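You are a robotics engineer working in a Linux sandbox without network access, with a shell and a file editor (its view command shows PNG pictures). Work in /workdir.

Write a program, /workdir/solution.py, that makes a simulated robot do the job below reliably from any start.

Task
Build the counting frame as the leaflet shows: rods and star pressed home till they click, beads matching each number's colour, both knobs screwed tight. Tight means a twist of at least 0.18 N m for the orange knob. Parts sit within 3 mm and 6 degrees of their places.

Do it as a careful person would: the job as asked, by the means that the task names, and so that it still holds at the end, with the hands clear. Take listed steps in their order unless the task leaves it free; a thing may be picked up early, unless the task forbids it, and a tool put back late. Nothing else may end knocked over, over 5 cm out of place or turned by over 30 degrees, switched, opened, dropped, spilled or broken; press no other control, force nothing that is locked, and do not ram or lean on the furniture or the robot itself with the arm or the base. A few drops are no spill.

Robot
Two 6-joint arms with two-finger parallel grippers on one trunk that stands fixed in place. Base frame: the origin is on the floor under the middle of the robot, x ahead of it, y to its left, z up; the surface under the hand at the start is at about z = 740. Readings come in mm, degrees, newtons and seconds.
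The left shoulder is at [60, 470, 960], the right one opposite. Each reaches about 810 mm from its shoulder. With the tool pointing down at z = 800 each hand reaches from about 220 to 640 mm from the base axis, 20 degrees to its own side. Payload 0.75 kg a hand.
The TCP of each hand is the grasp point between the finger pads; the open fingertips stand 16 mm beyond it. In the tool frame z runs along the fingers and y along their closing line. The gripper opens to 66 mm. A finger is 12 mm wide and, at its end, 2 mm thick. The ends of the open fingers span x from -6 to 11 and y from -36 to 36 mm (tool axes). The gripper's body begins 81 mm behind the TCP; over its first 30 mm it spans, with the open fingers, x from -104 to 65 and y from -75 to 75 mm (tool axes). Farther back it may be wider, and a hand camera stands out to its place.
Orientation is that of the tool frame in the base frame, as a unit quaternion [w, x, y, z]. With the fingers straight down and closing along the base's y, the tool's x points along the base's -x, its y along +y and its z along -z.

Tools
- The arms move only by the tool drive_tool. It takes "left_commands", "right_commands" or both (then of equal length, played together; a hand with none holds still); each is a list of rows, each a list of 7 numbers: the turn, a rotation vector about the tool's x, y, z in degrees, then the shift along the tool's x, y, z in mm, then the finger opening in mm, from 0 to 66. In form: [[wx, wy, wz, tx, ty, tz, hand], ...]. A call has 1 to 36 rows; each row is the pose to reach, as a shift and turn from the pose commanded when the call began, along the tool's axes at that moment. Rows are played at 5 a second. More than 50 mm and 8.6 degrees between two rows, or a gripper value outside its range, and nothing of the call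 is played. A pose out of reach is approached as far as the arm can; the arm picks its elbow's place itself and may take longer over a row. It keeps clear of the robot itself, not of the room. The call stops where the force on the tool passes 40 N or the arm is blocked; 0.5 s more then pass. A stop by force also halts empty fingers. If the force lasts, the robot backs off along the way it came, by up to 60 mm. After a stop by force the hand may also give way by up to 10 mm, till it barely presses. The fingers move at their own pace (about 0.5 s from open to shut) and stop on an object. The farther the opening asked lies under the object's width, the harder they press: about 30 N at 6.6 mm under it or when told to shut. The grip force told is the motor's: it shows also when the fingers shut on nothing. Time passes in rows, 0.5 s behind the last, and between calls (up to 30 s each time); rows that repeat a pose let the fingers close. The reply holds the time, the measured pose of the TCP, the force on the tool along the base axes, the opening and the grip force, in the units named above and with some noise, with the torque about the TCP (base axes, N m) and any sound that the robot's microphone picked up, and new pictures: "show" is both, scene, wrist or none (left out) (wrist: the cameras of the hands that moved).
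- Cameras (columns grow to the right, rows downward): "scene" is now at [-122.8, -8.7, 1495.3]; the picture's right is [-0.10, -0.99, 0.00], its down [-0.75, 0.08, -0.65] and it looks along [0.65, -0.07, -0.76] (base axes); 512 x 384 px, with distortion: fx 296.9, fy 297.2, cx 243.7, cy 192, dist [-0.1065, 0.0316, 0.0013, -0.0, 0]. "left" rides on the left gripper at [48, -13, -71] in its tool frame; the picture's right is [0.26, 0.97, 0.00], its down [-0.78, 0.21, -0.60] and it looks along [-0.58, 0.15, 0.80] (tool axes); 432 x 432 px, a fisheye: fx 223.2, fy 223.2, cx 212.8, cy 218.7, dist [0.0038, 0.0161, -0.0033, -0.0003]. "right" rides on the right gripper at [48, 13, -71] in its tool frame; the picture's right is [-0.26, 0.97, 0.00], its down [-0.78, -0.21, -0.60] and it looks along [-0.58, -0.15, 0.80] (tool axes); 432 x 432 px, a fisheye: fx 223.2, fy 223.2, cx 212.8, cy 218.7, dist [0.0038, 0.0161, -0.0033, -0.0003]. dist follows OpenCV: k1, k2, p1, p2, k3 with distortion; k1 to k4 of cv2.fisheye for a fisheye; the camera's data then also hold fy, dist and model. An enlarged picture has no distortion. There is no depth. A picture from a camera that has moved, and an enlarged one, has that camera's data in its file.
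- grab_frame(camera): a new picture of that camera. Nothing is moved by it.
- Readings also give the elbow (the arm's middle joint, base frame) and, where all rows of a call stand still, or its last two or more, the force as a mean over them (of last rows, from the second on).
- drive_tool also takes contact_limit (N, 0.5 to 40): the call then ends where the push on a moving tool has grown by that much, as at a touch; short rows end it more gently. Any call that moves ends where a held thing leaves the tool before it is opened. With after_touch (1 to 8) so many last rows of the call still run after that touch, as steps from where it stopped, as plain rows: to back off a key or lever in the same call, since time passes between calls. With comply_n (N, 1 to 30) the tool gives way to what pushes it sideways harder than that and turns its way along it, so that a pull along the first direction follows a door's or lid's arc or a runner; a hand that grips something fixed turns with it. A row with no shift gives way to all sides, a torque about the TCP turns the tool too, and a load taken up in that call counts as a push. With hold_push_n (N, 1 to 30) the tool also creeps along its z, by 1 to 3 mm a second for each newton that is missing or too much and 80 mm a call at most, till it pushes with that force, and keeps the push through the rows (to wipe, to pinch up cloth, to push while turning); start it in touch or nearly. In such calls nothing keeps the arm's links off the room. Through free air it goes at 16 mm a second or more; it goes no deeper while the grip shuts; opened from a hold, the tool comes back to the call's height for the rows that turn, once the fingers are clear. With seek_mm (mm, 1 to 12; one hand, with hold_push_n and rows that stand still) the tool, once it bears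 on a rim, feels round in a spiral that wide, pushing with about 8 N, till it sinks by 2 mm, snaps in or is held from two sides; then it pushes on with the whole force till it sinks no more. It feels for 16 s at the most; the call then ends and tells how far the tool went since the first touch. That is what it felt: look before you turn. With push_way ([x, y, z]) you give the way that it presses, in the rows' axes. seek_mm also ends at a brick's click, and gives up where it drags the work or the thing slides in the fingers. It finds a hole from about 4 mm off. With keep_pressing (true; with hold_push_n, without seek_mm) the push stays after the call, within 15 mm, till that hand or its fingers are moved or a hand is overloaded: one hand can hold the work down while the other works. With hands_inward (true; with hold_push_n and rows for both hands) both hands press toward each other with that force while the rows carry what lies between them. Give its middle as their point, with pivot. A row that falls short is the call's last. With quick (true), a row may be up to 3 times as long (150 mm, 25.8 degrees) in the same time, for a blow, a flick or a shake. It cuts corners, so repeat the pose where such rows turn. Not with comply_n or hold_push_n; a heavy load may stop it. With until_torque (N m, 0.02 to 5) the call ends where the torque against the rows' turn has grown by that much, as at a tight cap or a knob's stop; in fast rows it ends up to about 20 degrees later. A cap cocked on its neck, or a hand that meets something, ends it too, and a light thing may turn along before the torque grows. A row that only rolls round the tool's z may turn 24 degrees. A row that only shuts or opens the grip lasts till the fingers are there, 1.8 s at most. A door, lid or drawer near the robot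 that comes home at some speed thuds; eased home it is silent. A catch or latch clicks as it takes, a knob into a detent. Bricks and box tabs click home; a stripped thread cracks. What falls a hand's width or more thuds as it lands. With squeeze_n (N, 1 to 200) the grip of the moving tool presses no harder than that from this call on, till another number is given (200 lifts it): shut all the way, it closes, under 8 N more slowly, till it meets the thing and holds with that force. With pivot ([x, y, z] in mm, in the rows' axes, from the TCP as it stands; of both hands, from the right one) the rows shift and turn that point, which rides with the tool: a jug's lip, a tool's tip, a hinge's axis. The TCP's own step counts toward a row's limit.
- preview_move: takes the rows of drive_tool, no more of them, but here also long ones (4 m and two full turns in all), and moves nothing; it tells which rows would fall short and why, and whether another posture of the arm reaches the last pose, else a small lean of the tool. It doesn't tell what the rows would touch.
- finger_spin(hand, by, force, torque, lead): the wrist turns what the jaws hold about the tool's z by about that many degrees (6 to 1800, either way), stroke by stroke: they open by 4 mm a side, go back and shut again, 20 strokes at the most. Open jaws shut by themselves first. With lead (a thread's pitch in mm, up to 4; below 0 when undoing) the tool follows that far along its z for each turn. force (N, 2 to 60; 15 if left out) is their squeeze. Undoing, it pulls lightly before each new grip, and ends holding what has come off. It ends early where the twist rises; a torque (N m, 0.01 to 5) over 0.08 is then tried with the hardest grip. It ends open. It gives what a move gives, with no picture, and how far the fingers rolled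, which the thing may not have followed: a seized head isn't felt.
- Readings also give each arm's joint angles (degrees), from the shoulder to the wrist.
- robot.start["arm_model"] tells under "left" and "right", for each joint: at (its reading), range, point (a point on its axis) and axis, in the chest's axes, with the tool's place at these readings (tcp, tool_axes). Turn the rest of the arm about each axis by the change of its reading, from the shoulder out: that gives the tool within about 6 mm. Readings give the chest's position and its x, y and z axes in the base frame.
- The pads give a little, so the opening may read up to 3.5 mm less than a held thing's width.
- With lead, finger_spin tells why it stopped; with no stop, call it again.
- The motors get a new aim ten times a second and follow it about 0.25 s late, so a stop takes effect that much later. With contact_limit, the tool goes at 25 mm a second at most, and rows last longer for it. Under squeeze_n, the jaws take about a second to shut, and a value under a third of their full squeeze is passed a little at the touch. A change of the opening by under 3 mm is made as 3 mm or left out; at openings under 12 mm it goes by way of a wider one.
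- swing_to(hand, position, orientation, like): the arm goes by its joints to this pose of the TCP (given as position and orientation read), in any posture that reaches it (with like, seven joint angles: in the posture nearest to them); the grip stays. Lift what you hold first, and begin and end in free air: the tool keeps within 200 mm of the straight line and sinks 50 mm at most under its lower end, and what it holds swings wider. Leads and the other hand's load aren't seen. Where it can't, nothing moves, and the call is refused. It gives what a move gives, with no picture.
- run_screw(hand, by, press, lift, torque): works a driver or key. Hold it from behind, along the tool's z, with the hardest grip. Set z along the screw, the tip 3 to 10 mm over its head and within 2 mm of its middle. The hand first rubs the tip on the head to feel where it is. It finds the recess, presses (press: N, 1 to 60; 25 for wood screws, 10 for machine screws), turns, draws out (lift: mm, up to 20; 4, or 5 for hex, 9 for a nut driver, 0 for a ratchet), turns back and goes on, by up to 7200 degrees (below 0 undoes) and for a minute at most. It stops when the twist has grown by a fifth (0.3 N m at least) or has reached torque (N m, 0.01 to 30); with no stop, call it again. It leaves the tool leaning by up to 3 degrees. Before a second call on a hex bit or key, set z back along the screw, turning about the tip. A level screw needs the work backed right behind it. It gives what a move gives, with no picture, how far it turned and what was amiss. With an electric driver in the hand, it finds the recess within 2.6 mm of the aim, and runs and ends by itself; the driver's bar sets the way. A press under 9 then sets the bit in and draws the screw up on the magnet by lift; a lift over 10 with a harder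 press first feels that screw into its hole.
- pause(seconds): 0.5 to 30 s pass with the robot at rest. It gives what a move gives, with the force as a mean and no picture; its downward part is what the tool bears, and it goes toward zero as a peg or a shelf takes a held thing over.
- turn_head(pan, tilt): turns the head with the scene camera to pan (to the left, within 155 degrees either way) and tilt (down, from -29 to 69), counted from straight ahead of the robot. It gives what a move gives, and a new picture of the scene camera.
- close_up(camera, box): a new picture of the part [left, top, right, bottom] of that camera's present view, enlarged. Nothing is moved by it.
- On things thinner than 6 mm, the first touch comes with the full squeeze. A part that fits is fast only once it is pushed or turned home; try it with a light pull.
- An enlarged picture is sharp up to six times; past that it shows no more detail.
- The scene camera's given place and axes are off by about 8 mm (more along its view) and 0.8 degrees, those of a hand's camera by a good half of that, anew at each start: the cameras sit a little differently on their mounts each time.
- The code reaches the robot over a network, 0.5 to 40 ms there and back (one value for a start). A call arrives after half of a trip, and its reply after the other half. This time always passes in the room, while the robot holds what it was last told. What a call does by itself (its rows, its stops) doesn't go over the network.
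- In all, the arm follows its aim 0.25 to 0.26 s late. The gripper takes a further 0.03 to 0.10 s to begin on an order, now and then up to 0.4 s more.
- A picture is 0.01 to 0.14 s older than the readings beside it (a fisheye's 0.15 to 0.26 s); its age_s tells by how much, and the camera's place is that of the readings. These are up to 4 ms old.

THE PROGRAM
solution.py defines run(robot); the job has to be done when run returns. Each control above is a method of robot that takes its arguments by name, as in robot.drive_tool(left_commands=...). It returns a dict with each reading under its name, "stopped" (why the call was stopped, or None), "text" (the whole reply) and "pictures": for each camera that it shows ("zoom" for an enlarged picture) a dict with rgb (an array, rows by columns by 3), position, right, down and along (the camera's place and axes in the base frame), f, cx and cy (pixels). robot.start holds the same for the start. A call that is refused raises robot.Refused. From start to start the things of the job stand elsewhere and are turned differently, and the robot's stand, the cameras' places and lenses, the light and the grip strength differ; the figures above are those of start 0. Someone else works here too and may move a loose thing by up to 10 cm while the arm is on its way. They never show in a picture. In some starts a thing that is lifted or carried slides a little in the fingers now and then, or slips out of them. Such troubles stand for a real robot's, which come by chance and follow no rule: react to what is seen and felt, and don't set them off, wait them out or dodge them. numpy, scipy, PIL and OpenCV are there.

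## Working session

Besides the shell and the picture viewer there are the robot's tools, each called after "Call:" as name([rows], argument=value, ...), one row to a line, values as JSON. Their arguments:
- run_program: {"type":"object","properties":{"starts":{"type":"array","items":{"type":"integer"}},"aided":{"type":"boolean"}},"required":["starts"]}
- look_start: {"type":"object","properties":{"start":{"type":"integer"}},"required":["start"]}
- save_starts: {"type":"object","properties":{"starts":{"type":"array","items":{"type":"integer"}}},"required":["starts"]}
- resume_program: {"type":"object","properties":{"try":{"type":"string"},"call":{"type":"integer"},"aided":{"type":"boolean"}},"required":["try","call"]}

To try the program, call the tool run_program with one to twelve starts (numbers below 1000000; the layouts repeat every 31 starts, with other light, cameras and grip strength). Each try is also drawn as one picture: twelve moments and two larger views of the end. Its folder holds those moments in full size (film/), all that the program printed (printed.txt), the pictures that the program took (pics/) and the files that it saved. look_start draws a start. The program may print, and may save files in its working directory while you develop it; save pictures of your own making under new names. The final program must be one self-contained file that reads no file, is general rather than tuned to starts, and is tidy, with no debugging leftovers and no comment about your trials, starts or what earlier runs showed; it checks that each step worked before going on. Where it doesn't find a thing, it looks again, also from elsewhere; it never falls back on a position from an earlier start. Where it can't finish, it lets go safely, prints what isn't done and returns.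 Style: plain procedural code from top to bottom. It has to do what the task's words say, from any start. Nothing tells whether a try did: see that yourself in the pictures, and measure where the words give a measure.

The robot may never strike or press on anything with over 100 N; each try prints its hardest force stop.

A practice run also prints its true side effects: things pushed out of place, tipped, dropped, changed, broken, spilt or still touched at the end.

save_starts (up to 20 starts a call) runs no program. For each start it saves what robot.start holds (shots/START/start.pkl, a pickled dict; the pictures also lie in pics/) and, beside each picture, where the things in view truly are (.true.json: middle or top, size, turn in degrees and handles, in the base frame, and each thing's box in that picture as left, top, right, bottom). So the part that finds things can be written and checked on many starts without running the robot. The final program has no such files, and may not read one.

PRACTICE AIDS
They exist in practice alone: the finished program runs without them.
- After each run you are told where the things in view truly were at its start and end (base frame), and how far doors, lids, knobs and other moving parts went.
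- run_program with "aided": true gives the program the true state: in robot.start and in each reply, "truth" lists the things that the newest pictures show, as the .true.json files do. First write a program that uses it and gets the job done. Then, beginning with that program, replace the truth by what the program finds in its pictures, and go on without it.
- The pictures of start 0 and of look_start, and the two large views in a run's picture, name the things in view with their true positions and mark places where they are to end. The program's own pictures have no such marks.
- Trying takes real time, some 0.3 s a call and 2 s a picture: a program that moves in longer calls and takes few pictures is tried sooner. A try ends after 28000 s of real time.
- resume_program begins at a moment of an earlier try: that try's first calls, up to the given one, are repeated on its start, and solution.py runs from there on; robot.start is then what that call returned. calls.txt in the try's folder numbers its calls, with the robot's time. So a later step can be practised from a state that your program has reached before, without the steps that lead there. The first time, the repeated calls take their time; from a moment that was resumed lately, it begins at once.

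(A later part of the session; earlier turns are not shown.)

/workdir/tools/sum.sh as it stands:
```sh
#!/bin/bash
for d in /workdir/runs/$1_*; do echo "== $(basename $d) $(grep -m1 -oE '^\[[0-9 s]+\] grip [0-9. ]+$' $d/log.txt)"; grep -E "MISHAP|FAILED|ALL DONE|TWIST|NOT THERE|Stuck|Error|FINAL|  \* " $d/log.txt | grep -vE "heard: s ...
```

Call:
run_program(starts=[1,3,5,9,14,16,2,4,6,7,8,11])

```text
start 1: the program ran to its end; ended at 947 s after 656 calls; force stops 0; side effects: count knob on the floor; picture: runs/045_start1/film.png
truly, at the start (base frame, mm): counting frame base middle [565.0, 29.0, 813.0], turned -102.0 degrees; purple bead middle [564.0, 343.0, 754.0], turned -95.0 degrees; blue bead middle [438.0, 420.0, 754.0], turned -95.0 degrees; blue bead middle [633.0, 370.0, 754.0], turned -95.0 degrees; red bead middle [501.0, 381.0, 754.0], turned -95.0 degrees; red bead middle [627.0, 304.0, 754.0], turned -95.0 degrees; red bead middle [507.0, 447.0, 754.0], turned -95.0 degrees; green bead middle [433.0, 354.0, 754.0], turned -95.0 degrees; green bead middle [639.0, 436.0, 754.0], turned -95.0 degrees; green bead middle [496.0, 316.0, 754.0], turned -95.0 degrees; green bead middle [580.0, 417.0, 754.0], turned -148.0 degrees; top rail middle [365.0, -94.0, 750.0], turned -81.0 degrees; bead rod middle [485.0, -378.0, 812.0], turned -90.0 degrees; bead rod middle [535.0, -378.0, 812.0], turned -90.0 degrees; bead rod middle [585.0, -378.0, 812.0], turned -90.0 degrees; bead rod middle [635.0, -378.0, 812.0], turned -90.0 degrees
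truly, at the end (base frame, mm): counting frame base middle [284.0, 2.0, 813.0], turned -93.0 degrees; purple bead middle [564.0, 343.0, 754.0], turned -95.0 degrees; blue bead middle [438.0, 420.0, 754.0], turned -95.0 degrees; blue bead middle [633.0, 370.0, 754.0], turned -95.0 degrees; red bead middle [501.0, 381.0, 754.0], turned -95.0 degrees; red bead middle [627.0, 304.0, 754.0], turned -95.0 degrees; red bead middle [507.0, 447.0, 754.0], turned -95.0 degrees; green bead middle [433.0, 354.0, 754.0], turned -95.0 degrees; green bead middle [639.0, 436.0, 754.0], turned -95.0 degrees; green bead middle [496.0, 316.0, 754.0], turned -95.0 degrees; green bead middle [580.0, 417.0, 754.0], turned -148.0 degrees; top rail middle [301.0, 0.0, 878.0], turned -93.0 degrees; bead rod middle [485.0, -378.0, 812.0], turned -90.0 degrees; bead rod middle [535.0, -378.0, 812.0], turned -90.0 degrees; bead rod middle [585.0, -378.0, 812.0], turned -90.0 degrees; bead rod middle [635.0, -378.0, 812.0], turned -90.0 degrees

start 3: the program ran to its end; ended at 909 s after 632 calls; force stops 0; side effects: none; picture: runs/045_start3/film.png
truly, at the start (base frame, mm): counting frame base middle [517.0, -68.0, 813.0], turned 145.0 degrees; purple bead middle [580.0, 236.0, 754.0], turned 95.0 degrees; blue bead middle [461.0, 293.0, 754.0], turned -90.0 degrees; blue bead middle [659.0, 260.0, 754.0], turned -90.0 degrees; red bead middle [508.0, 254.0, 754.0], turned 74.0 degrees; red bead middle [659.0, 194.0, 754.0], turned -90.0 degrees; red bead middle [527.0, 326.0, 754.0], turned -90.0 degrees; green bead middle [461.0, 227.0, 754.0], turned -90.0 degrees; green bead middle [659.0, 326.0, 754.0], turned -90.0 degrees; green bead middle [527.0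, 194.0, 754.0], turned -90.0 degrees; green bead middle [593.0, 293.0, 754.0], turned -90.0 degrees; top rail middle [560.0, -330.0, 763.0], turned 0.0 degrees; bead rod middle [485.0, -478.0, 812.0], turned -90.0 degrees; bead rod middle [535.0, -478.0, 812.0], turned -90.0 degrees; bead rod middle [585.0, -478.0, 812.0], turned -90.0 degrees; bead rod middle [635.0, -478.0, 812.0], turned -90.0 degrees
truly, at the end (base frame, mm): counting frame base middle [258.0, -13.0, 813.0], turned 91.0 degrees; purple bead middle [580.0, 236.0, 754.0], turned 95.0 degrees; blue bead middle [461.0, 293.0, 754.0], turned -90.0 degrees; blue bead middle [659.0, 260.0, 754.0], turned -90.0 degrees; red bead middle [508.0, 254.0, 754.0], turned 75.0 degrees; red bead middle [659.0, 194.0, 754.0], turned -90.0 degrees; red bead middle [527.0, 326.0, 754.0], turned -90.0 degrees; green bead middle [461.0, 227.0, 754.0], turned -90.0 degrees; green bead middle [659.0, 326.0, 754.0], turned -90.0 degrees; green bead middle [527.0, 194.0, 754.0], turned -90.0 degrees; green bead middle [593.0, 293.0, 754.0], turned -90.0 degrees; top rail middle [240.0, -13.0, 878.0], turned 91.0 degrees; bead rod middle [485.0, -480.0, 812.0], turned -88.0 degrees; bead rod middle [534.0, -480.0, 812.0], turned -89.0 degrees; bead rod middle [587.0, -483.0, 812.0], turned -89.0 degrees; bead rod middle [637.0, -482.0, 812.0], turned -89.0 degrees

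start 5: the program ran to its end; ended at 830 s after 597 calls; force stops 0; side effects: none; picture: runs/045_start5/film.png
truly, at the start (base frame, mm): counting frame base middle [523.0, 56.0, 813.0], turned -171.0 degrees; purple bead middle [593.0, 327.0, 754.0], turned -90.0 degrees; blue bead middle [461.0, 393.0, 754.0], turned -90.0 degrees; blue bead middle [659.0, 360.0, 754.0], turned -90.0 degrees; red bead middle [527.0, 360.0, 754.0], turned -90.0 degrees; red bead middle [659.0, 294.0, 754.0], turned -90.0 degrees; red bead middle [527.0, 426.0, 754.0], turned -90.0 degrees; green bead middle [461.0, 327.0, 754.0], turned -90.0 degrees; green bead middle [659.0, 426.0, 754.0], turned -90.0 degrees; green bead middle [527.0, 294.0, 754.0], turned -90.0 degrees; green bead middle [587.0, 416.0, 754.0], turned 61.0 degrees; top rail middle [499.0, -130.0, 750.0], turned 7.0 degrees; bead rod middle [473.0, -383.0, 812.0], turned -93.0 degrees; bead rod middle [523.0, -386.0, 812.0], turned -93.0 degrees; bead rod middle [573.0, -389.0, 812.0], turned -93.0 degrees; bead rod middle [623.0, -392.0, 812.0], turned -93.0 degrees
truly, at the end (base frame, mm): counting frame base middle [284.0, -2.0, 813.0], turned -95.0 degrees; purple bead middle [593.0, 327.0, 754.0], turned -90.0 degrees; blue bead middle [461.0, 393.0, 754.0], turned -90.0 degrees; blue bead middle [659.0, 360.0, 754.0], turned -90.0 degrees; red bead middle [527.0, 360.0, 754.0], turned -90.0 degrees; red bead middle [659.0, 294.0, 754.0], turned -90.0 degrees; red bead middle [527.0, 426.0, 754.0], turned -90.0 degrees; green bead middle [461.0, 327.0, 754.0], turned -90.0 degrees; green bead middle [659.0, 426.0, 754.0], turned -90.0 degrees; green bead middle [527.0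, 294.0, 754.0], turned -90.0 degrees; green bead middle [587.0, 416.0, 754.0], turned 61.0 degrees; top rail middle [302.0, -5.0, 878.0], turned 85.0 degrees; bead rod middle [473.0, -383.0, 812.0], turned -93.0 degrees; bead rod middle [523.0, -386.0, 812.0], turned -93.0 degrees; bead rod middle [573.0, -389.0, 812.0], turned -93.0 degrees; bead rod middle [623.0, -392.0, 812.0], turned -93.0 degrees

start 9: the program ran to its end; ended at 810 s after 556 calls; force stops 0; side effects: none; picture: runs/045_start9/film.png
truly, at the start (base frame, mm): counting frame base middle [506.0, 12.0, 813.0], turned -48.0 degrees; purple bead middle [593.0, 327.0, 754.0], turned -90.0 degrees; blue bead middle [461.0, 393.0, 754.0], turned -90.0 degrees; blue bead middle [659.0, 360.0, 754.0], turned -90.0 degrees; red bead middle [527.0, 360.0, 754.0], turned -90.0 degrees; red bead middle [659.0, 294.0, 754.0], turned -90.0 degrees; red bead middle [527.0, 426.0, 754.0], turned -90.0 degrees; green bead middle [461.0, 327.0, 754.0], turned -90.0 degrees; green bead middle [659.0, 426.0, 754.0], turned -90.0 degrees; green bead middle [527.0, 294.0, 754.0], turned -90.0 degrees; green bead middle [593.0, 393.0, 754.0], turned -90.0 degrees; top rail middle [560.0, -230.0, 763.0], turned 0.0 degrees; bead rod middle [485.0, -378.0, 812.0], turned -90.0 degrees; bead rod middle [535.0, -378.0, 812.0], turned -90.0 degrees; bead rod middle [585.0, -378.0, 812.0], turned -90.0 degrees; bead rod middle [635.0, -378.0, 812.0], turned -90.0 degrees
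truly, at the end (base frame, mm): counting frame base middle [286.0, -4.0, 813.0], turned -94.0 degrees; purple bead middle [593.0, 327.0, 754.0], turned -90.0 degrees; blue bead middle [461.0, 393.0, 754.0], turned -90.0 degrees; blue bead middle [659.0, 360.0, 754.0], turned -90.0 degrees; red bead middle [527.0, 360.0, 754.0], turned -90.0 degrees; red bead middle [659.0, 294.0, 754.0], turned -90.0 degrees; red bead middle [527.0, 426.0, 754.0], turned -90.0 degrees; green bead middle [461.0, 327.0, 754.0], turned -90.0 degrees; green bead middle [659.0, 426.0, 754.0], turned -90.0 degrees; green bead middle [527.0, 294.0, 754.0], turned -90.0 degrees; green bead middle [593.0, 393.0, 754.0], turned -90.0 degrees; top rail middle [304.0, -5.0, 878.0], turned 86.0 degrees; bead rod middle [485.0, -378.0, 812.0], turned -90.0 degrees; bead rod middle [535.0, -378.0, 812.0], turned -90.0 degrees; bead rod middle [585.0, -378.0, 812.0], turned -90.0 degrees; bead rod middle [635.0, -378.0, 812.0], turned -90.0 degrees

start 14: the program ran to its end; ended at 1090 s after 732 calls; force stops 0; side effects: none; picture: runs/045_start14/film.png
truly, at the start (base frame, mm): counting frame base middle [536.0, 103.0, 813.0], turned -126.0 degrees; purple bead middle [591.0, 398.0, 754.0], turned 10.0 degrees; blue bead middle [461.0, 443.0, 754.0], turned -90.0 degrees; blue bead middle [659.0, 410.0, 754.0], turned -90.0 degrees; red bead middle [507.0, 407.0, 754.0], turned -15.0 degrees; red bead middle [659.0, 344.0, 754.0], turned -90.0 degrees; red bead middle [527.0, 476.0, 754.0], turned -90.0 degrees; green bead middle [461.0, 377.0, 754.0], turned -90.0 degrees; green bead middle [659.0, 476.0, 754.0], turned -90.0 degrees; green bead middle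 [527.0, 344.0, 754.0], turned -90.0 degrees; green bead middle [583.0, 462.0, 754.0], turned 76.0 degrees; top rail middle [503.0, -116.0, 764.0], turned -117.0 degrees; bead rod middle [480.0, -328.0, 812.0], turned -90.0 degrees; bead rod middle [530.0, -328.0, 812.0], turned -90.0 degrees; bead rod middle [580.0, -328.0, 812.0], turned -90.0 degrees; bead rod middle [629.0, -328.0, 812.0], turned -90.0 degrees
truly, at the end (base frame, mm): counting frame base middle [277.0, -9.0, 813.0], turned -97.0 degrees; purple bead middle [591.0, 398.0, 754.0], turned 10.0 degrees; blue bead middle [461.0, 443.0, 754.0], turned -90.0 degrees; blue bead middle [659.0, 410.0, 754.0], turned -90.0 degrees; red bead middle [507.0, 407.0, 754.0], turned -15.0 degrees; red bead middle [659.0, 344.0, 754.0], turned -90.0 degrees; red bead middle [527.0, 476.0, 754.0], turned -90.0 degrees; green bead middle [461.0, 377.0, 754.0], turned -90.0 degrees; green bead middle [659.0, 476.0, 754.0], turned -90.0 degrees; green bead middle [527.0, 344.0, 754.0], turned -90.0 degrees; green bead middle [583.0, 462.0, 754.0], turned 76.0 degrees; top rail middle [295.0, -12.0, 878.0], turned -97.0 degrees; bead rod middle [481.0, -326.0, 812.0], turned -90.0 degrees; bead rod middle [531.0, -326.0, 812.0], turned -90.0 degrees; bead rod middle [580.0, -327.0, 812.0], turned -91.0 degrees; bead rod middle [633.0, -326.0, 812.0], turned -91.0 degrees

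start 16: the program ran to its end; ended at 860 s after 589 calls; force stops 1, the hardest at 40 N; side effects: none; picture: runs/045_start16/film.png
truly, at the start (base frame, mm): counting frame base middle [527.0, -33.0, 813.0], turned 50.0 degrees; purple bead middle [574.0, 273.0, 754.0], turned -89.0 degrees; blue bead middle [441.0, 337.0, 754.0], turned -89.0 degrees; blue bead middle [639.0, 308.0, 754.0], turned -89.0 degrees; red bead middle [507.0, 305.0, 754.0], turned -89.0 degrees; red bead middle [641.0, 242.0, 754.0], turned -89.0 degrees; red bead middle [506.0, 371.0, 754.0], turned -89.0 degrees; green bead middle [442.0, 271.0, 754.0], turned -89.0 degrees; green bead middle [638.0, 374.0, 754.0], turned -89.0 degrees; green bead middle [509.0, 239.0, 754.0], turned -89.0 degrees; green bead middle [576.0, 362.0, 754.0], turned 78.0 degrees; top rail middle [533.0, -212.0, 757.0], turned -179.0 degrees; bead rod middle [485.0, -428.0, 812.0], turned -90.0 degrees; bead rod middle [535.0, -428.0, 812.0], turned -90.0 degrees; bead rod middle [585.0, -428.0, 812.0], turned -90.0 degrees; bead rod middle [635.0, -428.0, 812.0], turned -90.0 degrees
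truly, at the end (base frame, mm): counting frame base middle [282.0, -16.0, 813.0], turned 80.0 degrees; purple bead middle [574.0, 273.0, 754.0], turned -89.0 degrees; blue bead middle [441.0, 337.0, 754.0], turned -89.0 degrees; blue bead middle [639.0, 308.0, 754.0], turned -89.0 degrees; red bead middle [507.0, 305.0, 754.0], turned -89.0 degrees; red bead middle [641.0, 242.0, 754.0], turned -89.0 degrees; red bead middle [506.0, 371.0, 754.0], turned -89.0 degrees; green bead middle [442.0, 271.0, 754.0], turned -89.0 degrees; green bead middle [638.0, 374.0, 754.0], turned -89.0 degrees; green bead middle [509.0, 239.0, 754.0], turned -89.0 degrees; green bead middle [576.0, 362.0, 754.0], turned 78.0 degrees; top rail middle [265.0, -13.0, 878.0], turned 80.0 degrees; bead rod middle [484.0, -432.0, 812.0], turned -89.0 degrees; bead rod middle [534.0, -431.0, 812.0], turned -89.0 degrees; bead rod middle [584.0, -431.0, 812.0], turned -89.0 degrees; bead rod middle [634.0, -430.0, 812.0], turned -89.0 degrees

start 2: the program ran to its end; ended at 772 s after 520 calls; force stops 0; side effects: none; picture: runs/045_start2/film.png
truly, at the start (base frame, mm): counting frame base middle [495.0, 56.0, 813.0], turned -30.0 degrees; purple bead middle [574.0, 326.0, 754.0], turned -94.0 degrees; blue bead middle [447.0, 401.0, 754.0], turned -94.0 degrees; blue bead middle [642.0, 354.0, 754.0], turned -94.0 degrees; red bead middle [510.0, 364.0, 754.0], turned -94.0 degrees; red bead middle [637.0, 289.0, 754.0], turned -94.0 degrees; red bead middle [515.0, 430.0, 754.0], turned -94.0 degrees; green bead middle [442.0, 336.0, 754.0], turned -94.0 degrees; green bead middle [647.0, 420.0, 754.0], turned -94.0 degrees; green bead middle [506.0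, 298.0, 754.0], turned -94.0 degrees; green bead middle [574.0, 418.0, 754.0], turned -78.0 degrees; top rail middle [548.0, -223.0, 763.0], turned 2.0 degrees; bead rod middle [479.0, -374.0, 812.0], turned -88.0 degrees; bead rod middle [529.0, -372.0, 812.0], turned -88.0 degrees; bead rod middle [579.0, -370.0, 812.0], turned -88.0 degrees; bead rod middle [629.0, -368.0, 812.0], turned -88.0 degrees
truly, at the end (base frame, mm): counting frame base middle [284.0, 5.0, 813.0], turned -88.0 degrees; purple bead middle [300.0, 81.0, 779.0], turned 91.0 degrees; blue bead middle [301.0, 31.0, 779.0], turned -137.0 degrees; blue bead middle [302.0, 30.0, 797.0], turned -123.0 degrees; red bead middle [303.0, -19.0, 779.0], turned -137.0 degrees; red bead middle [303.0, -19.0, 797.0], turned -137.0 degrees; red bead middle [302.0, -19.0, 815.0], turned -42.0 degrees; green bead middle [442.0, 336.0, 754.0], turned -94.0 degrees; green bead middle [647.0, 420.0, 754.0], turned -94.0 degrees; green bead middle [506.0, 298.0, 754.0], turned -94.0 degrees; green bead middle [575.0, 418.0, 754.0], turned -78.0 degrees; top rail middle [548.0, -223.0, 763.0], turned 2.0 degrees; bead rod middle [299.0, 81.0, 815.0], turned -47.0 degrees; bead rod middle [301.0, 31.0, 815.0], turned -41.0 degrees; bead rod middle [303.0, -19.0, 815.0], turned -41.0 degrees; bead rod middle [305.0, -69.0, 815.0], turned -41.0 degrees

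start 4: the program ran to its end; ended at 781 s after 512 calls; force stops 0; side effects: none; picture: runs/045_start4/film.png
truly, at the start (base frame, mm): counting frame base middle [497.0, 54.0, 813.0], turned -24.0 degrees; purple bead middle [566.0, 341.0, 754.0], turned 166.0 degrees; blue bead middle [442.0, 389.0, 754.0], turned -91.0 degrees; blue bead middle [640.0, 352.0, 754.0], turned -91.0 degrees; red bead middle [508.0, 355.0, 754.0], turned -91.0 degrees; red bead middle [638.0, 286.0, 754.0], turned -91.0 degrees; red bead middle [509.0, 421.0, 754.0], turned -91.0 degrees; green bead middle [441.0, 323.0, 754.0], turned -91.0 degrees; green bead middle [641.0, 418.0, 754.0], turned -91.0 degrees; green bead middle [506.0, 289.0, 754.0], turned -91.0 degrees; green bead middle [574.0, 387.0, 754.0], turned -91.0 degrees; top rail middle [560.0, -230.0, 763.0], turned 0.0 degrees; bead rod middle [485.0, -378.0, 812.0], turned -90.0 degrees; bead rod middle [535.0, -378.0, 812.0], turned -90.0 degrees; bead rod middle [585.0, -378.0, 812.0], turned -90.0 degrees; bead rod middle [635.0, -378.0, 812.0], turned -90.0 degrees
truly, at the end (base frame, mm): counting frame base middle [283.0, -15.0, 813.0], turned -89.0 degrees; purple bead middle [301.0, 59.0, 779.0], turned 67.0 degrees; blue bead middle [301.0, 10.0, 779.0], turned -138.0 degrees; blue bead middle [301.0, 9.0, 797.0], turned 118.0 degrees; red bead middle [301.0, -40.0, 779.0], turned -132.0 degrees; red bead middle [302.0, -40.0, 815.0], turned -144.0 degrees; red bead middle [302.0, -40.0, 797.0], turned 167.0 degrees; green bead middle [441.0, 323.0, 754.0], turned -91.0 degrees; green bead middle [641.0, 418.0, 754.0], turned -91.0 degrees; green bead middle [507.0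, 289.0, 754.0], turned -91.0 degrees; green bead middle [574.0, 387.0, 754.0], turned -91.0 degrees; top rail middle [560.0, -230.0, 763.0], turned 0.0 degrees; bead rod middle [301.0, 60.0, 815.0], turned -28.0 degrees; bead rod middle [301.0, 10.0, 815.0], turned -42.0 degrees; bead rod middle [302.0, -40.0, 815.0], turned -43.0 degrees; bead rod middle [302.0, -90.0, 815.0], turned -43.0 degrees

start 6: the program ran to its end; ended at 731 s after 495 calls; force stops 0; side effects: none; picture: runs/045_start6/film.png
truly, at the start (base frame, mm): counting frame base middle [545.0, 72.0, 813.0], turned -97.0 degrees; purple bead middle [570.0, 327.0, 754.0], turned -89.0 degrees; blue bead middle [438.0, 392.0, 754.0], turned -89.0 degrees; blue bead middle [636.0, 361.0, 754.0], turned -89.0 degrees; red bead middle [528.0, 357.0, 754.0], turned -89.0 degrees; red bead middle [637.0, 295.0, 754.0], turned -89.0 degrees; red bead middle [503.0, 426.0, 754.0], turned -89.0 degrees; green bead middle [438.0, 326.0, 754.0], turned -89.0 degrees; green bead middle [635.0, 427.0, 754.0], turned -89.0 degrees; green bead middle [505.0, 294.0, 754.0], turned -89.0 degrees; green bead middle [570.0, 393.0, 754.0], turned -89.0 degrees; top rail middle [543.0, -192.0, 765.0], turned 165.0 degrees; bead rod middle [485.0, -378.0, 812.0], turned -90.0 degrees; bead rod middle [535.0, -378.0, 812.0], turned -90.0 degrees; bead rod middle [585.0, -378.0, 812.0], turned -90.0 degrees; bead rod middle [635.0, -378.0, 812.0], turned -90.0 degrees
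truly, at the end (base frame, mm): counting frame base middle [274.0, -1.0, 813.0], turned -95.0 degrees; purple bead middle [300.0, 72.0, 779.0], turned 155.0 degrees; blue bead middle [295.0, 22.0, 779.0], turned -146.0 degrees; blue bead middle [294.0, 22.0, 797.0], turned -93.0 degrees; red bead middle [290.0, -28.0, 779.0], turned -156.0 degrees; red bead middle [289.0, -27.0, 815.0], turned -140.0 degrees; red bead middle [290.0, -28.0, 797.0], turned 144.0 degrees; green bead middle [438.0, 326.0, 754.0], turned -89.0 degrees; green bead middle [635.0, 427.0, 754.0], turned -89.0 degrees; green bead middle [504.0, 294.0, 754.0], turned -89.0 degrees; green bead middle [569.0, 393.0, 754.0], turned -89.0 degrees; top rail middle [543.0, -192.0, 765.0], turned 165.0 degrees; bead rod middle [299.0, 72.0, 815.0], turned -35.0 degrees; bead rod middle [294.0, 22.0, 815.0], turned -35.0 degrees; bead rod middle [290.0, -27.0, 815.0], turned -35.0 degrees; bead rod middle [285.0, -77.0, 815.0], turned -35.0 degrees

start 7: the program ran to its end; ended at 667 s after 447 calls; force stops 0; side effects: none; picture: runs/045_start7/film.png
truly, at the start (base frame, mm): counting frame base middle [554.0, -99.0, 813.0], turned -83.0 degrees; purple bead middle [593.0, 227.0, 754.0], turned -90.0 degrees; blue bead middle [461.0, 293.0, 754.0], turned -90.0 degrees; blue bead middle [659.0, 260.0, 754.0], turned -90.0 degrees; red bead middle [520.0, 240.0, 754.0], turned -12.0 degrees; red bead middle [659.0, 194.0, 754.0], turned -90.0 degrees; red bead middle [527.0, 326.0, 754.0], turned -90.0 degrees; green bead middle [461.0, 227.0, 754.0], turned -90.0 degrees; green bead middle [659.0, 326.0, 754.0], turned -90.0 degrees; green bead middle [527.0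, 194.0, 754.0], turned -90.0 degrees; green bead middle [587.0, 306.0, 754.0], turned -100.0 degrees; top rail middle [561.0, -339.0, 763.0], turned -3.0 degrees; bead rod middle [479.0, -483.0, 812.0], turned -93.0 degrees; bead rod middle [529.0, -486.0, 812.0], turned -93.0 degrees; bead rod middle [579.0, -488.0, 812.0], turned -93.0 degrees; orange knob middle [468.0, -409.0, 757.0], turned -93.0 degrees
truly, at the end (base frame, mm): counting frame base middle [286.0, -16.0, 813.0], turned -85.0 degrees; purple bead middle [593.0, 227.0, 754.0], turned -90.0 degrees; blue bead middle [461.0, 293.0, 754.0], turned -90.0 degrees; blue bead middle [659.0, 260.0, 754.0], turned -90.0 degrees; red bead middle [520.0, 240.0, 754.0], turned -12.0 degrees; red bead middle [659.0, 194.0, 754.0], turned -90.0 degrees; red bead middle [527.0, 326.0, 754.0], turned -90.0 degrees; green bead middle [461.0, 227.0, 754.0], turned -90.0 degrees; green bead middle [659.0, 326.0, 754.0], turned -90.0 degrees; green bead middle [527.0, 194.0, 754.0], turned -90.0 degrees; green bead middle [587.0, 306.0, 754.0], turned -100.0 degrees; top rail middle [562.0, -354.0, 763.0], turned -2.0 degrees; bead rod middle [306.0, -40.0, 815.0], turned -30.0 degrees; bead rod middle [302.0, 10.0, 815.0], turned -39.0 degrees; bead rod middle [559.0, -535.0, 766.0], turned -140.0 degrees; bead rod middle [297.0, 60.0, 815.0], turned -44.0 degrees

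start 8: the program ran to its end; ended at 755 s after 500 calls; force stops 0; side effects: none; picture: runs/045_start8/film.png
truly, at the start (base frame, mm): counting frame base middle [553.0, 83.0, 813.0], turned -65.0 degrees; purple bead middle [593.0, 377.0, 754.0], turned -90.0 degrees; blue bead middle [461.0, 443.0, 754.0], turned -90.0 degrees; blue bead middle [659.0, 410.0, 754.0], turned -90.0 degrees; red bead middle [527.0, 410.0, 754.0], turned -90.0 degrees; red bead middle [659.0, 344.0, 754.0], turned -90.0 degrees; red bead middle [527.0, 476.0, 754.0], turned -90.0 degrees; green bead middle [461.0, 377.0, 754.0], turned -90.0 degrees; green bead middle [659.0, 476.0, 754.0], turned -90.0 degrees; green bead middle [527.0, 344.0, 754.0], turned -90.0 degrees; green bead middle [593.0, 443.0, 754.0], turned -90.0 degrees; top rail middle [559.0, -411.0, 752.0], turned 179.0 degrees; bead rod middle [485.0, -328.0, 812.0], turned -90.0 degrees; bead rod middle [535.0, -328.0, 812.0], turned -90.0 degrees; bead rod middle [585.0, -328.0, 812.0], turned -90.0 degrees; bead rod middle [635.0, -328.0, 812.0], turned -90.0 degrees
truly, at the end (base frame, mm): counting frame base middle [287.0, -8.0, 813.0], turned -96.0 degrees; purple bead middle [593.0, 377.0, 754.0], turned -90.0 degrees; blue bead middle [461.0, 443.0, 754.0], turned -90.0 degrees; blue bead middle [659.0, 410.0, 754.0], turned -90.0 degrees; red bead middle [527.0, 410.0, 754.0], turned -90.0 degrees; red bead middle [659.0, 344.0, 754.0], turned -90.0 degrees; red bead middle [527.0, 476.0, 754.0], turned -90.0 degrees; green bead middle [461.0, 377.0, 754.0], turned -90.0 degrees; green bead middle [659.0, 476.0, 754.0], turned -90.0 degrees; green bead middle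 [527.0, 344.0, 754.0], turned -90.0 degrees; green bead middle [593.0, 443.0, 754.0], turned -90.0 degrees; top rail middle [559.0, -411.0, 752.0], turned 179.0 degrees; bead rod middle [337.0, -157.0, 744.0], turned -11.0 degrees; bead rod middle [312.0, 65.0, 815.0], turned -48.0 degrees; bead rod middle [307.0, 15.0, 815.0], turned -48.0 degrees; bead rod middle [302.0, -34.0, 815.0], turned 165.0 degrees

start 11: the program ran to its end; ended at 1247 s after 680 calls; force stops 0; side effects: count rod is still touched; picture: runs/045_start11/film.png
truly, at the start (base frame, mm): counting frame base middle [585.0, 20.0, 813.0], turned 91.0 degrees; purple bead middle [575.0, 315.0, 754.0], turned 83.0 degrees; blue bead middle [450.0, 394.0, 754.0], turned -86.0 degrees; blue bead middle [649.0, 373.0, 754.0], turned -86.0 degrees; red bead middle [501.0, 379.0, 754.0], turned 91.0 degrees; red bead middle [653.0, 307.0, 754.0], turned -86.0 degrees; red bead middle [513.0, 431.0, 754.0], turned -86.0 degrees; green bead middle [454.0, 328.0, 754.0], turned -86.0 degrees; green bead middle [645.0, 439.0, 754.0], turned -86.0 degrees; green bead middle [522.0, 299.0, 754.0], turned -86.0 degrees; green bead middle [581.0, 402.0, 754.0], turned -86.0 degrees; top rail middle [533.0, -225.0, 765.0], turned 168.0 degrees; bead rod middle [470.0, -389.0, 812.0], turned -95.0 degrees; bead rod middle [520.0, -393.0, 812.0], turned -95.0 degrees; bead rod middle [569.0, -397.0, 812.0], turned -95.0 degrees; bead rod middle [619.0, -402.0, 812.0], turned -95.0 degrees
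truly, at the end (base frame, mm): counting frame base middle [285.0, -29.0, 813.0], turned 89.0 degrees; purple bead middle [575.0, 315.0, 754.0], turned 83.0 degrees; blue bead middle [450.0, 394.0, 754.0], turned -86.0 degrees; blue bead middle [649.0, 373.0, 754.0], turned -86.0 degrees; red bead middle [501.0, 379.0, 754.0], turned 91.0 degrees; red bead middle [653.0, 307.0, 754.0], turned -86.0 degrees; red bead middle [513.0, 431.0, 754.0], turned -86.0 degrees; green bead middle [454.0, 328.0, 754.0], turned -86.0 degrees; green bead middle [645.0, 439.0, 754.0], turned -86.0 degrees; green bead middle [522.0, 299.0, 754.0], turned -86.0 degrees; green bead middle [581.0, 402.0, 754.0], turned -86.0 degrees; top rail middle [531.0, -228.0, 765.0], turned 170.0 degrees; bead rod middle [440.0, -123.0, 744.0], turned -136.0 degrees; bead rod middle [267.0, -54.0, 815.0], turned -45.0 degrees; bead rod middle [266.0, -104.0, 815.0], turned -39.0 degrees; orange knob middle [462.0, -314.0, 757.0], turned -95.0 degrees
```

```bash
cd /workdir && tools/sum.sh 045 190 16
```

```text
== 045_start1 [81 102s] grip 17.5 30.7
[205 286s]   * drive_tool heard: thud
[206 287s] MISHAP the held thing left the tool
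[225 306s] NOT THERE rail
[378 560s] TWIST 0.29 0.01
[398 597s] MISHAP the held thing left the tool
[465 709s]   * drive_tool heard: thud, thud, thud
[472 715s] MISHAP the knob is not where it was
[489 732s] NOT THERE knob
[505 753s] MISHAP the knob is not where it was
[560 826s] NOT THERE knob
[582 847s] MISHAP the knob is not where it was
[637 921s] NOT THERE knob
[653 940s] MISHAP the knob is not where it was
[653 940s] FAILED Traceback (most recent call last):
    try: build(job); log('ALL DONE'); final_check(job)
    if DROP.stock > 9: raise Stuck('enough')
== 045_start11 [57 65s] grip 17.5 32.7
[170 236s]   * drive_tool heard: thud, thud
[171 237s] MISHAP the held thing left the tool
[185 250s] NOT THERE rod
[248 349s] MISHAP the held thing left the tool
[271 379s] NOT THERE rod
[303 434s]   * drive_tool heard: thud, thud
[339 521s] MISHAP the rod could not be taken
[403 658s] MISHAP the rod could not be taken
[479 822s] MISHAP the rod could not be taken
[545 962s] MISHAP the rod could not be taken
[610 1096s] MISHAP the rod could not be taken
[677 1239s] MISHAP the rod could not be taken
[677 1239s] FAILED Traceback (most recent call last):
    try: build(job); log('ALL DONE'); final_check(job)
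    if DROP.stock > 9: raise Stuck('enough')
<run_path>.Stuck: enough
== 045_start14 [56 64s] grip 17.3 32.7
[149 191s] MISHAP the held thing left the tool
[167 210s] NOT THERE rail
[316 458s] TWIST 0.28 0.01
[336 494s] MISHAP the held thing left the tool
[443 660s] MISHAP the knob could not be taken
[459 681s] MISHAP the knob is not where it was
[613 926s] TWIST 0.36 0.02
[627 950s]   * drive_tool heard: thud
[628 951s] MISHAP the held thing left the tool
[659 984s] NOT THERE star
[725 1082s] ALL DONE
[729 1085s] FINAL star off [ 0.45 -0.46  0.19  0.01 -0.47  0.18]
== 045_start16 [57 64s] grip 17.6 33.1
[146 190s]   * drive_tool stopped in row 2 (right hand): the force on the tool passed its limit at 40 N 
[148 194s] MISHAP the fingers missed the rail
[172 224s]   * drive_tool heard: thud
[173 226s] MISHAP the held thing left the tool
[193 247s] NOT THERE rail
[346 493s] TWIST 0.35 -0.0
[361 519s] MISHAP the held thing left the tool
[491 726s] TWIST 0.32 0.02
[505 752s]   * drive_tool heard: thud
[506 754s] MISHAP the held thing left the tool
[536 787s] NOT THERE star
[580 849s] ALL DONE
[586 854s] FINAL star off [ 0.87 -0.34  0.55  0.32  0.34  0.41]
== 045_start2 [57 63s] grip 17.5 32.8
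[277 423s]   * drive_tool heard: thud
[278 424s] MISHAP the held thing left the tool
[295 441s] NOT THERE purple
[370 561s]   * drive_tool heard: thud
[371 562s] MISHAP the held thing left the tool
[388 580s] NOT THERE blue
[448 670s]   * drive_tool heard: thud
[449 671s] MISHAP the held thing left the tool
[466 690s] NOT THERE red
[517 766s] ALL DONE
== 045_start3 [57 65s] grip 17.7 23.4
[140 181s]   * drive_tool heard: thud
[141 182s] MISHAP the held thing left the tool
[161 202s] NOT THERE rail
[297 410s] TWIST 0.24 0.03
[314 440s] MISHAP the held thing left the tool
[341 477s] MISHAP the knob is not where it was
[408 568s] NOT THERE knob
[532 766s] TWIST 0.24 0.03
[549 799s]   * drive_tool heard: thud
[550 801s] MISHAP the held thing left the tool
[577 832s] NOT THERE star
[623 898s] ALL DONE
[629 903s] FINAL star off [ 0.33  1.05 -0.1   0.27  0.23  0.33]
== 045_start4 [57 68s] grip 17.5 33.4
[271 435s]   * drive_tool heard: thud
[272 436s] MISHAP the held thing left the tool
[289 453s] NOT THERE purple
[351 545s]   * drive_tool heard: thud
[352 546s] MISHAP the held thing left the tool
[369 566s] NOT THERE blue
[457 706s]   * drive_tool heard: thud
[458 708s] MISHAP the held thing left the tool
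[475 728s] NOT THERE red
[509 775s] ALL DONE
== 045_start5 [57 65s] grip 17.6 29.8
[157 204s] MISHAP the rail is not where it was
[182 237s] MISHAP the held thing left the tool
[200 257s] NOT THERE rail
[248 332s] MISHAP the held thing left the tool
[366 518s] TWIST 0.24 0.0
[376 532s] NOT THERE knob
[392 550s] MISHAP the knob is not where it was
[503 721s]   * drive_tool heard: thud | stopped in row 14 (right hand): the held thing left the tool; the commanded pose is now the measured one
[513 732s] MISHAP the knob is not where it was
[531 749s] NOT THERE knob
[544 758s] MISHAP no hand can take the knob as it lies
[594 825s] NOT THERE knob
[594 825s] FAILED Traceback (most recent call last):
    try: build(job); log('ALL DONE'); final_check(job)
    if DROP.stock > 9: raise Stuck('enough')
<run_path>.Stuck: enough
== 045_start6 [58 67s] grip 17.5 33.5
[233 357s] MISHAP the purple is not where it was
[255 387s]   * drive_tool heard: thud
[256 389s] MISHAP the held thing left the tool
[273 406s] NOT THERE purple
[340 508s] MISHAP the held thing left the tool
[357 526s] NOT THERE blue
[442 659s] MISHAP the held thing left the tool
[459 678s] NOT THERE red
[492 725s] ALL DONE
== 045_start7 [56 62s] grip 17.5 33.1
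[147 187s]   * drive_tool heard: thud
[148 189s] MISHAP the held thing left the tool
[162 202s] NOT THERE rod
[178 218s] MISHAP the rod is not where it was
[302 435s] NOT THERE rod
[324 462s] MISHAP the rod is not where it was
[346 494s] MISHAP the rod is not where it was
[365 506s] MISHAP no hand can take the rod as it lies
[390 568s] MISHAP the rod is not where it was
[412 599s] MISHAP the rod is not where it was
[435 638s]   * drive_tool left hand out of reach, approached as far as the arm can: row 13 (row 13: the arm would meet the robot's body; short by 14.0 mm and 0.0 degrees)
[444 661s] MISHAP the rod is not where it was
[444 661s] FAILED Traceback (most recent call last):
    try: build(job); log('ALL DONE'); final_check(job)
    if DROP.stock > 9: raise Stuck('enough')
<run_path>.Stuck: enough
== 045_start8 [60 69s] grip 17.4 33.0
[184 251s]   * drive_tool heard: thud
[185 252s] MISHAP the held thing left the tool
[199 265s] NOT THERE rod
[271 389s] MISHAP the held thing left the tool
[294 415s] NOT THERE rod
[339 491s] MISHAP the rod is not seen in the hand
[353 507s] MISHAP the rod is not seen in the hand
[368 527s]   * drive_tool heard: thud
[375 540s] NOT THERE rod
[426 644s] MISHAP the rod is not seen in the hand
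[480 727s] NOT THERE rod
[499 736s] MISHAP no hand can take the rod as it lies
[499 736s] FAILED Traceback (most recent call last):
    try: build(job); log('ALL DONE'); final_check(job)
    if DROP.stock > 9: raise Stuck('enough')
<run_path>.Stuck: enough
== 045_start9 [60 73s] grip 17.5 33.0
[152 199s]   * drive_tool heard: thud
[153 200s] MISHAP the held thing left the tool
[171 219s] NOT THERE rail
[222 291s]   * drive_tool heard: thud
[223 292s] MISHAP the held thing left the tool
[334 469s] TWIST 0.28 0.03
[456 671s] TWIST 0.4 0.0
[468 694s]   * drive_tool heard: thud
[469 695s] MISHAP the held thing left the tool
[500 730s] NOT THERE star
[549 800s] ALL DONE
[553 804s] FINAL star off [ 0.04 -0.01  0.32  0.02 -0.64 -0.12]
```

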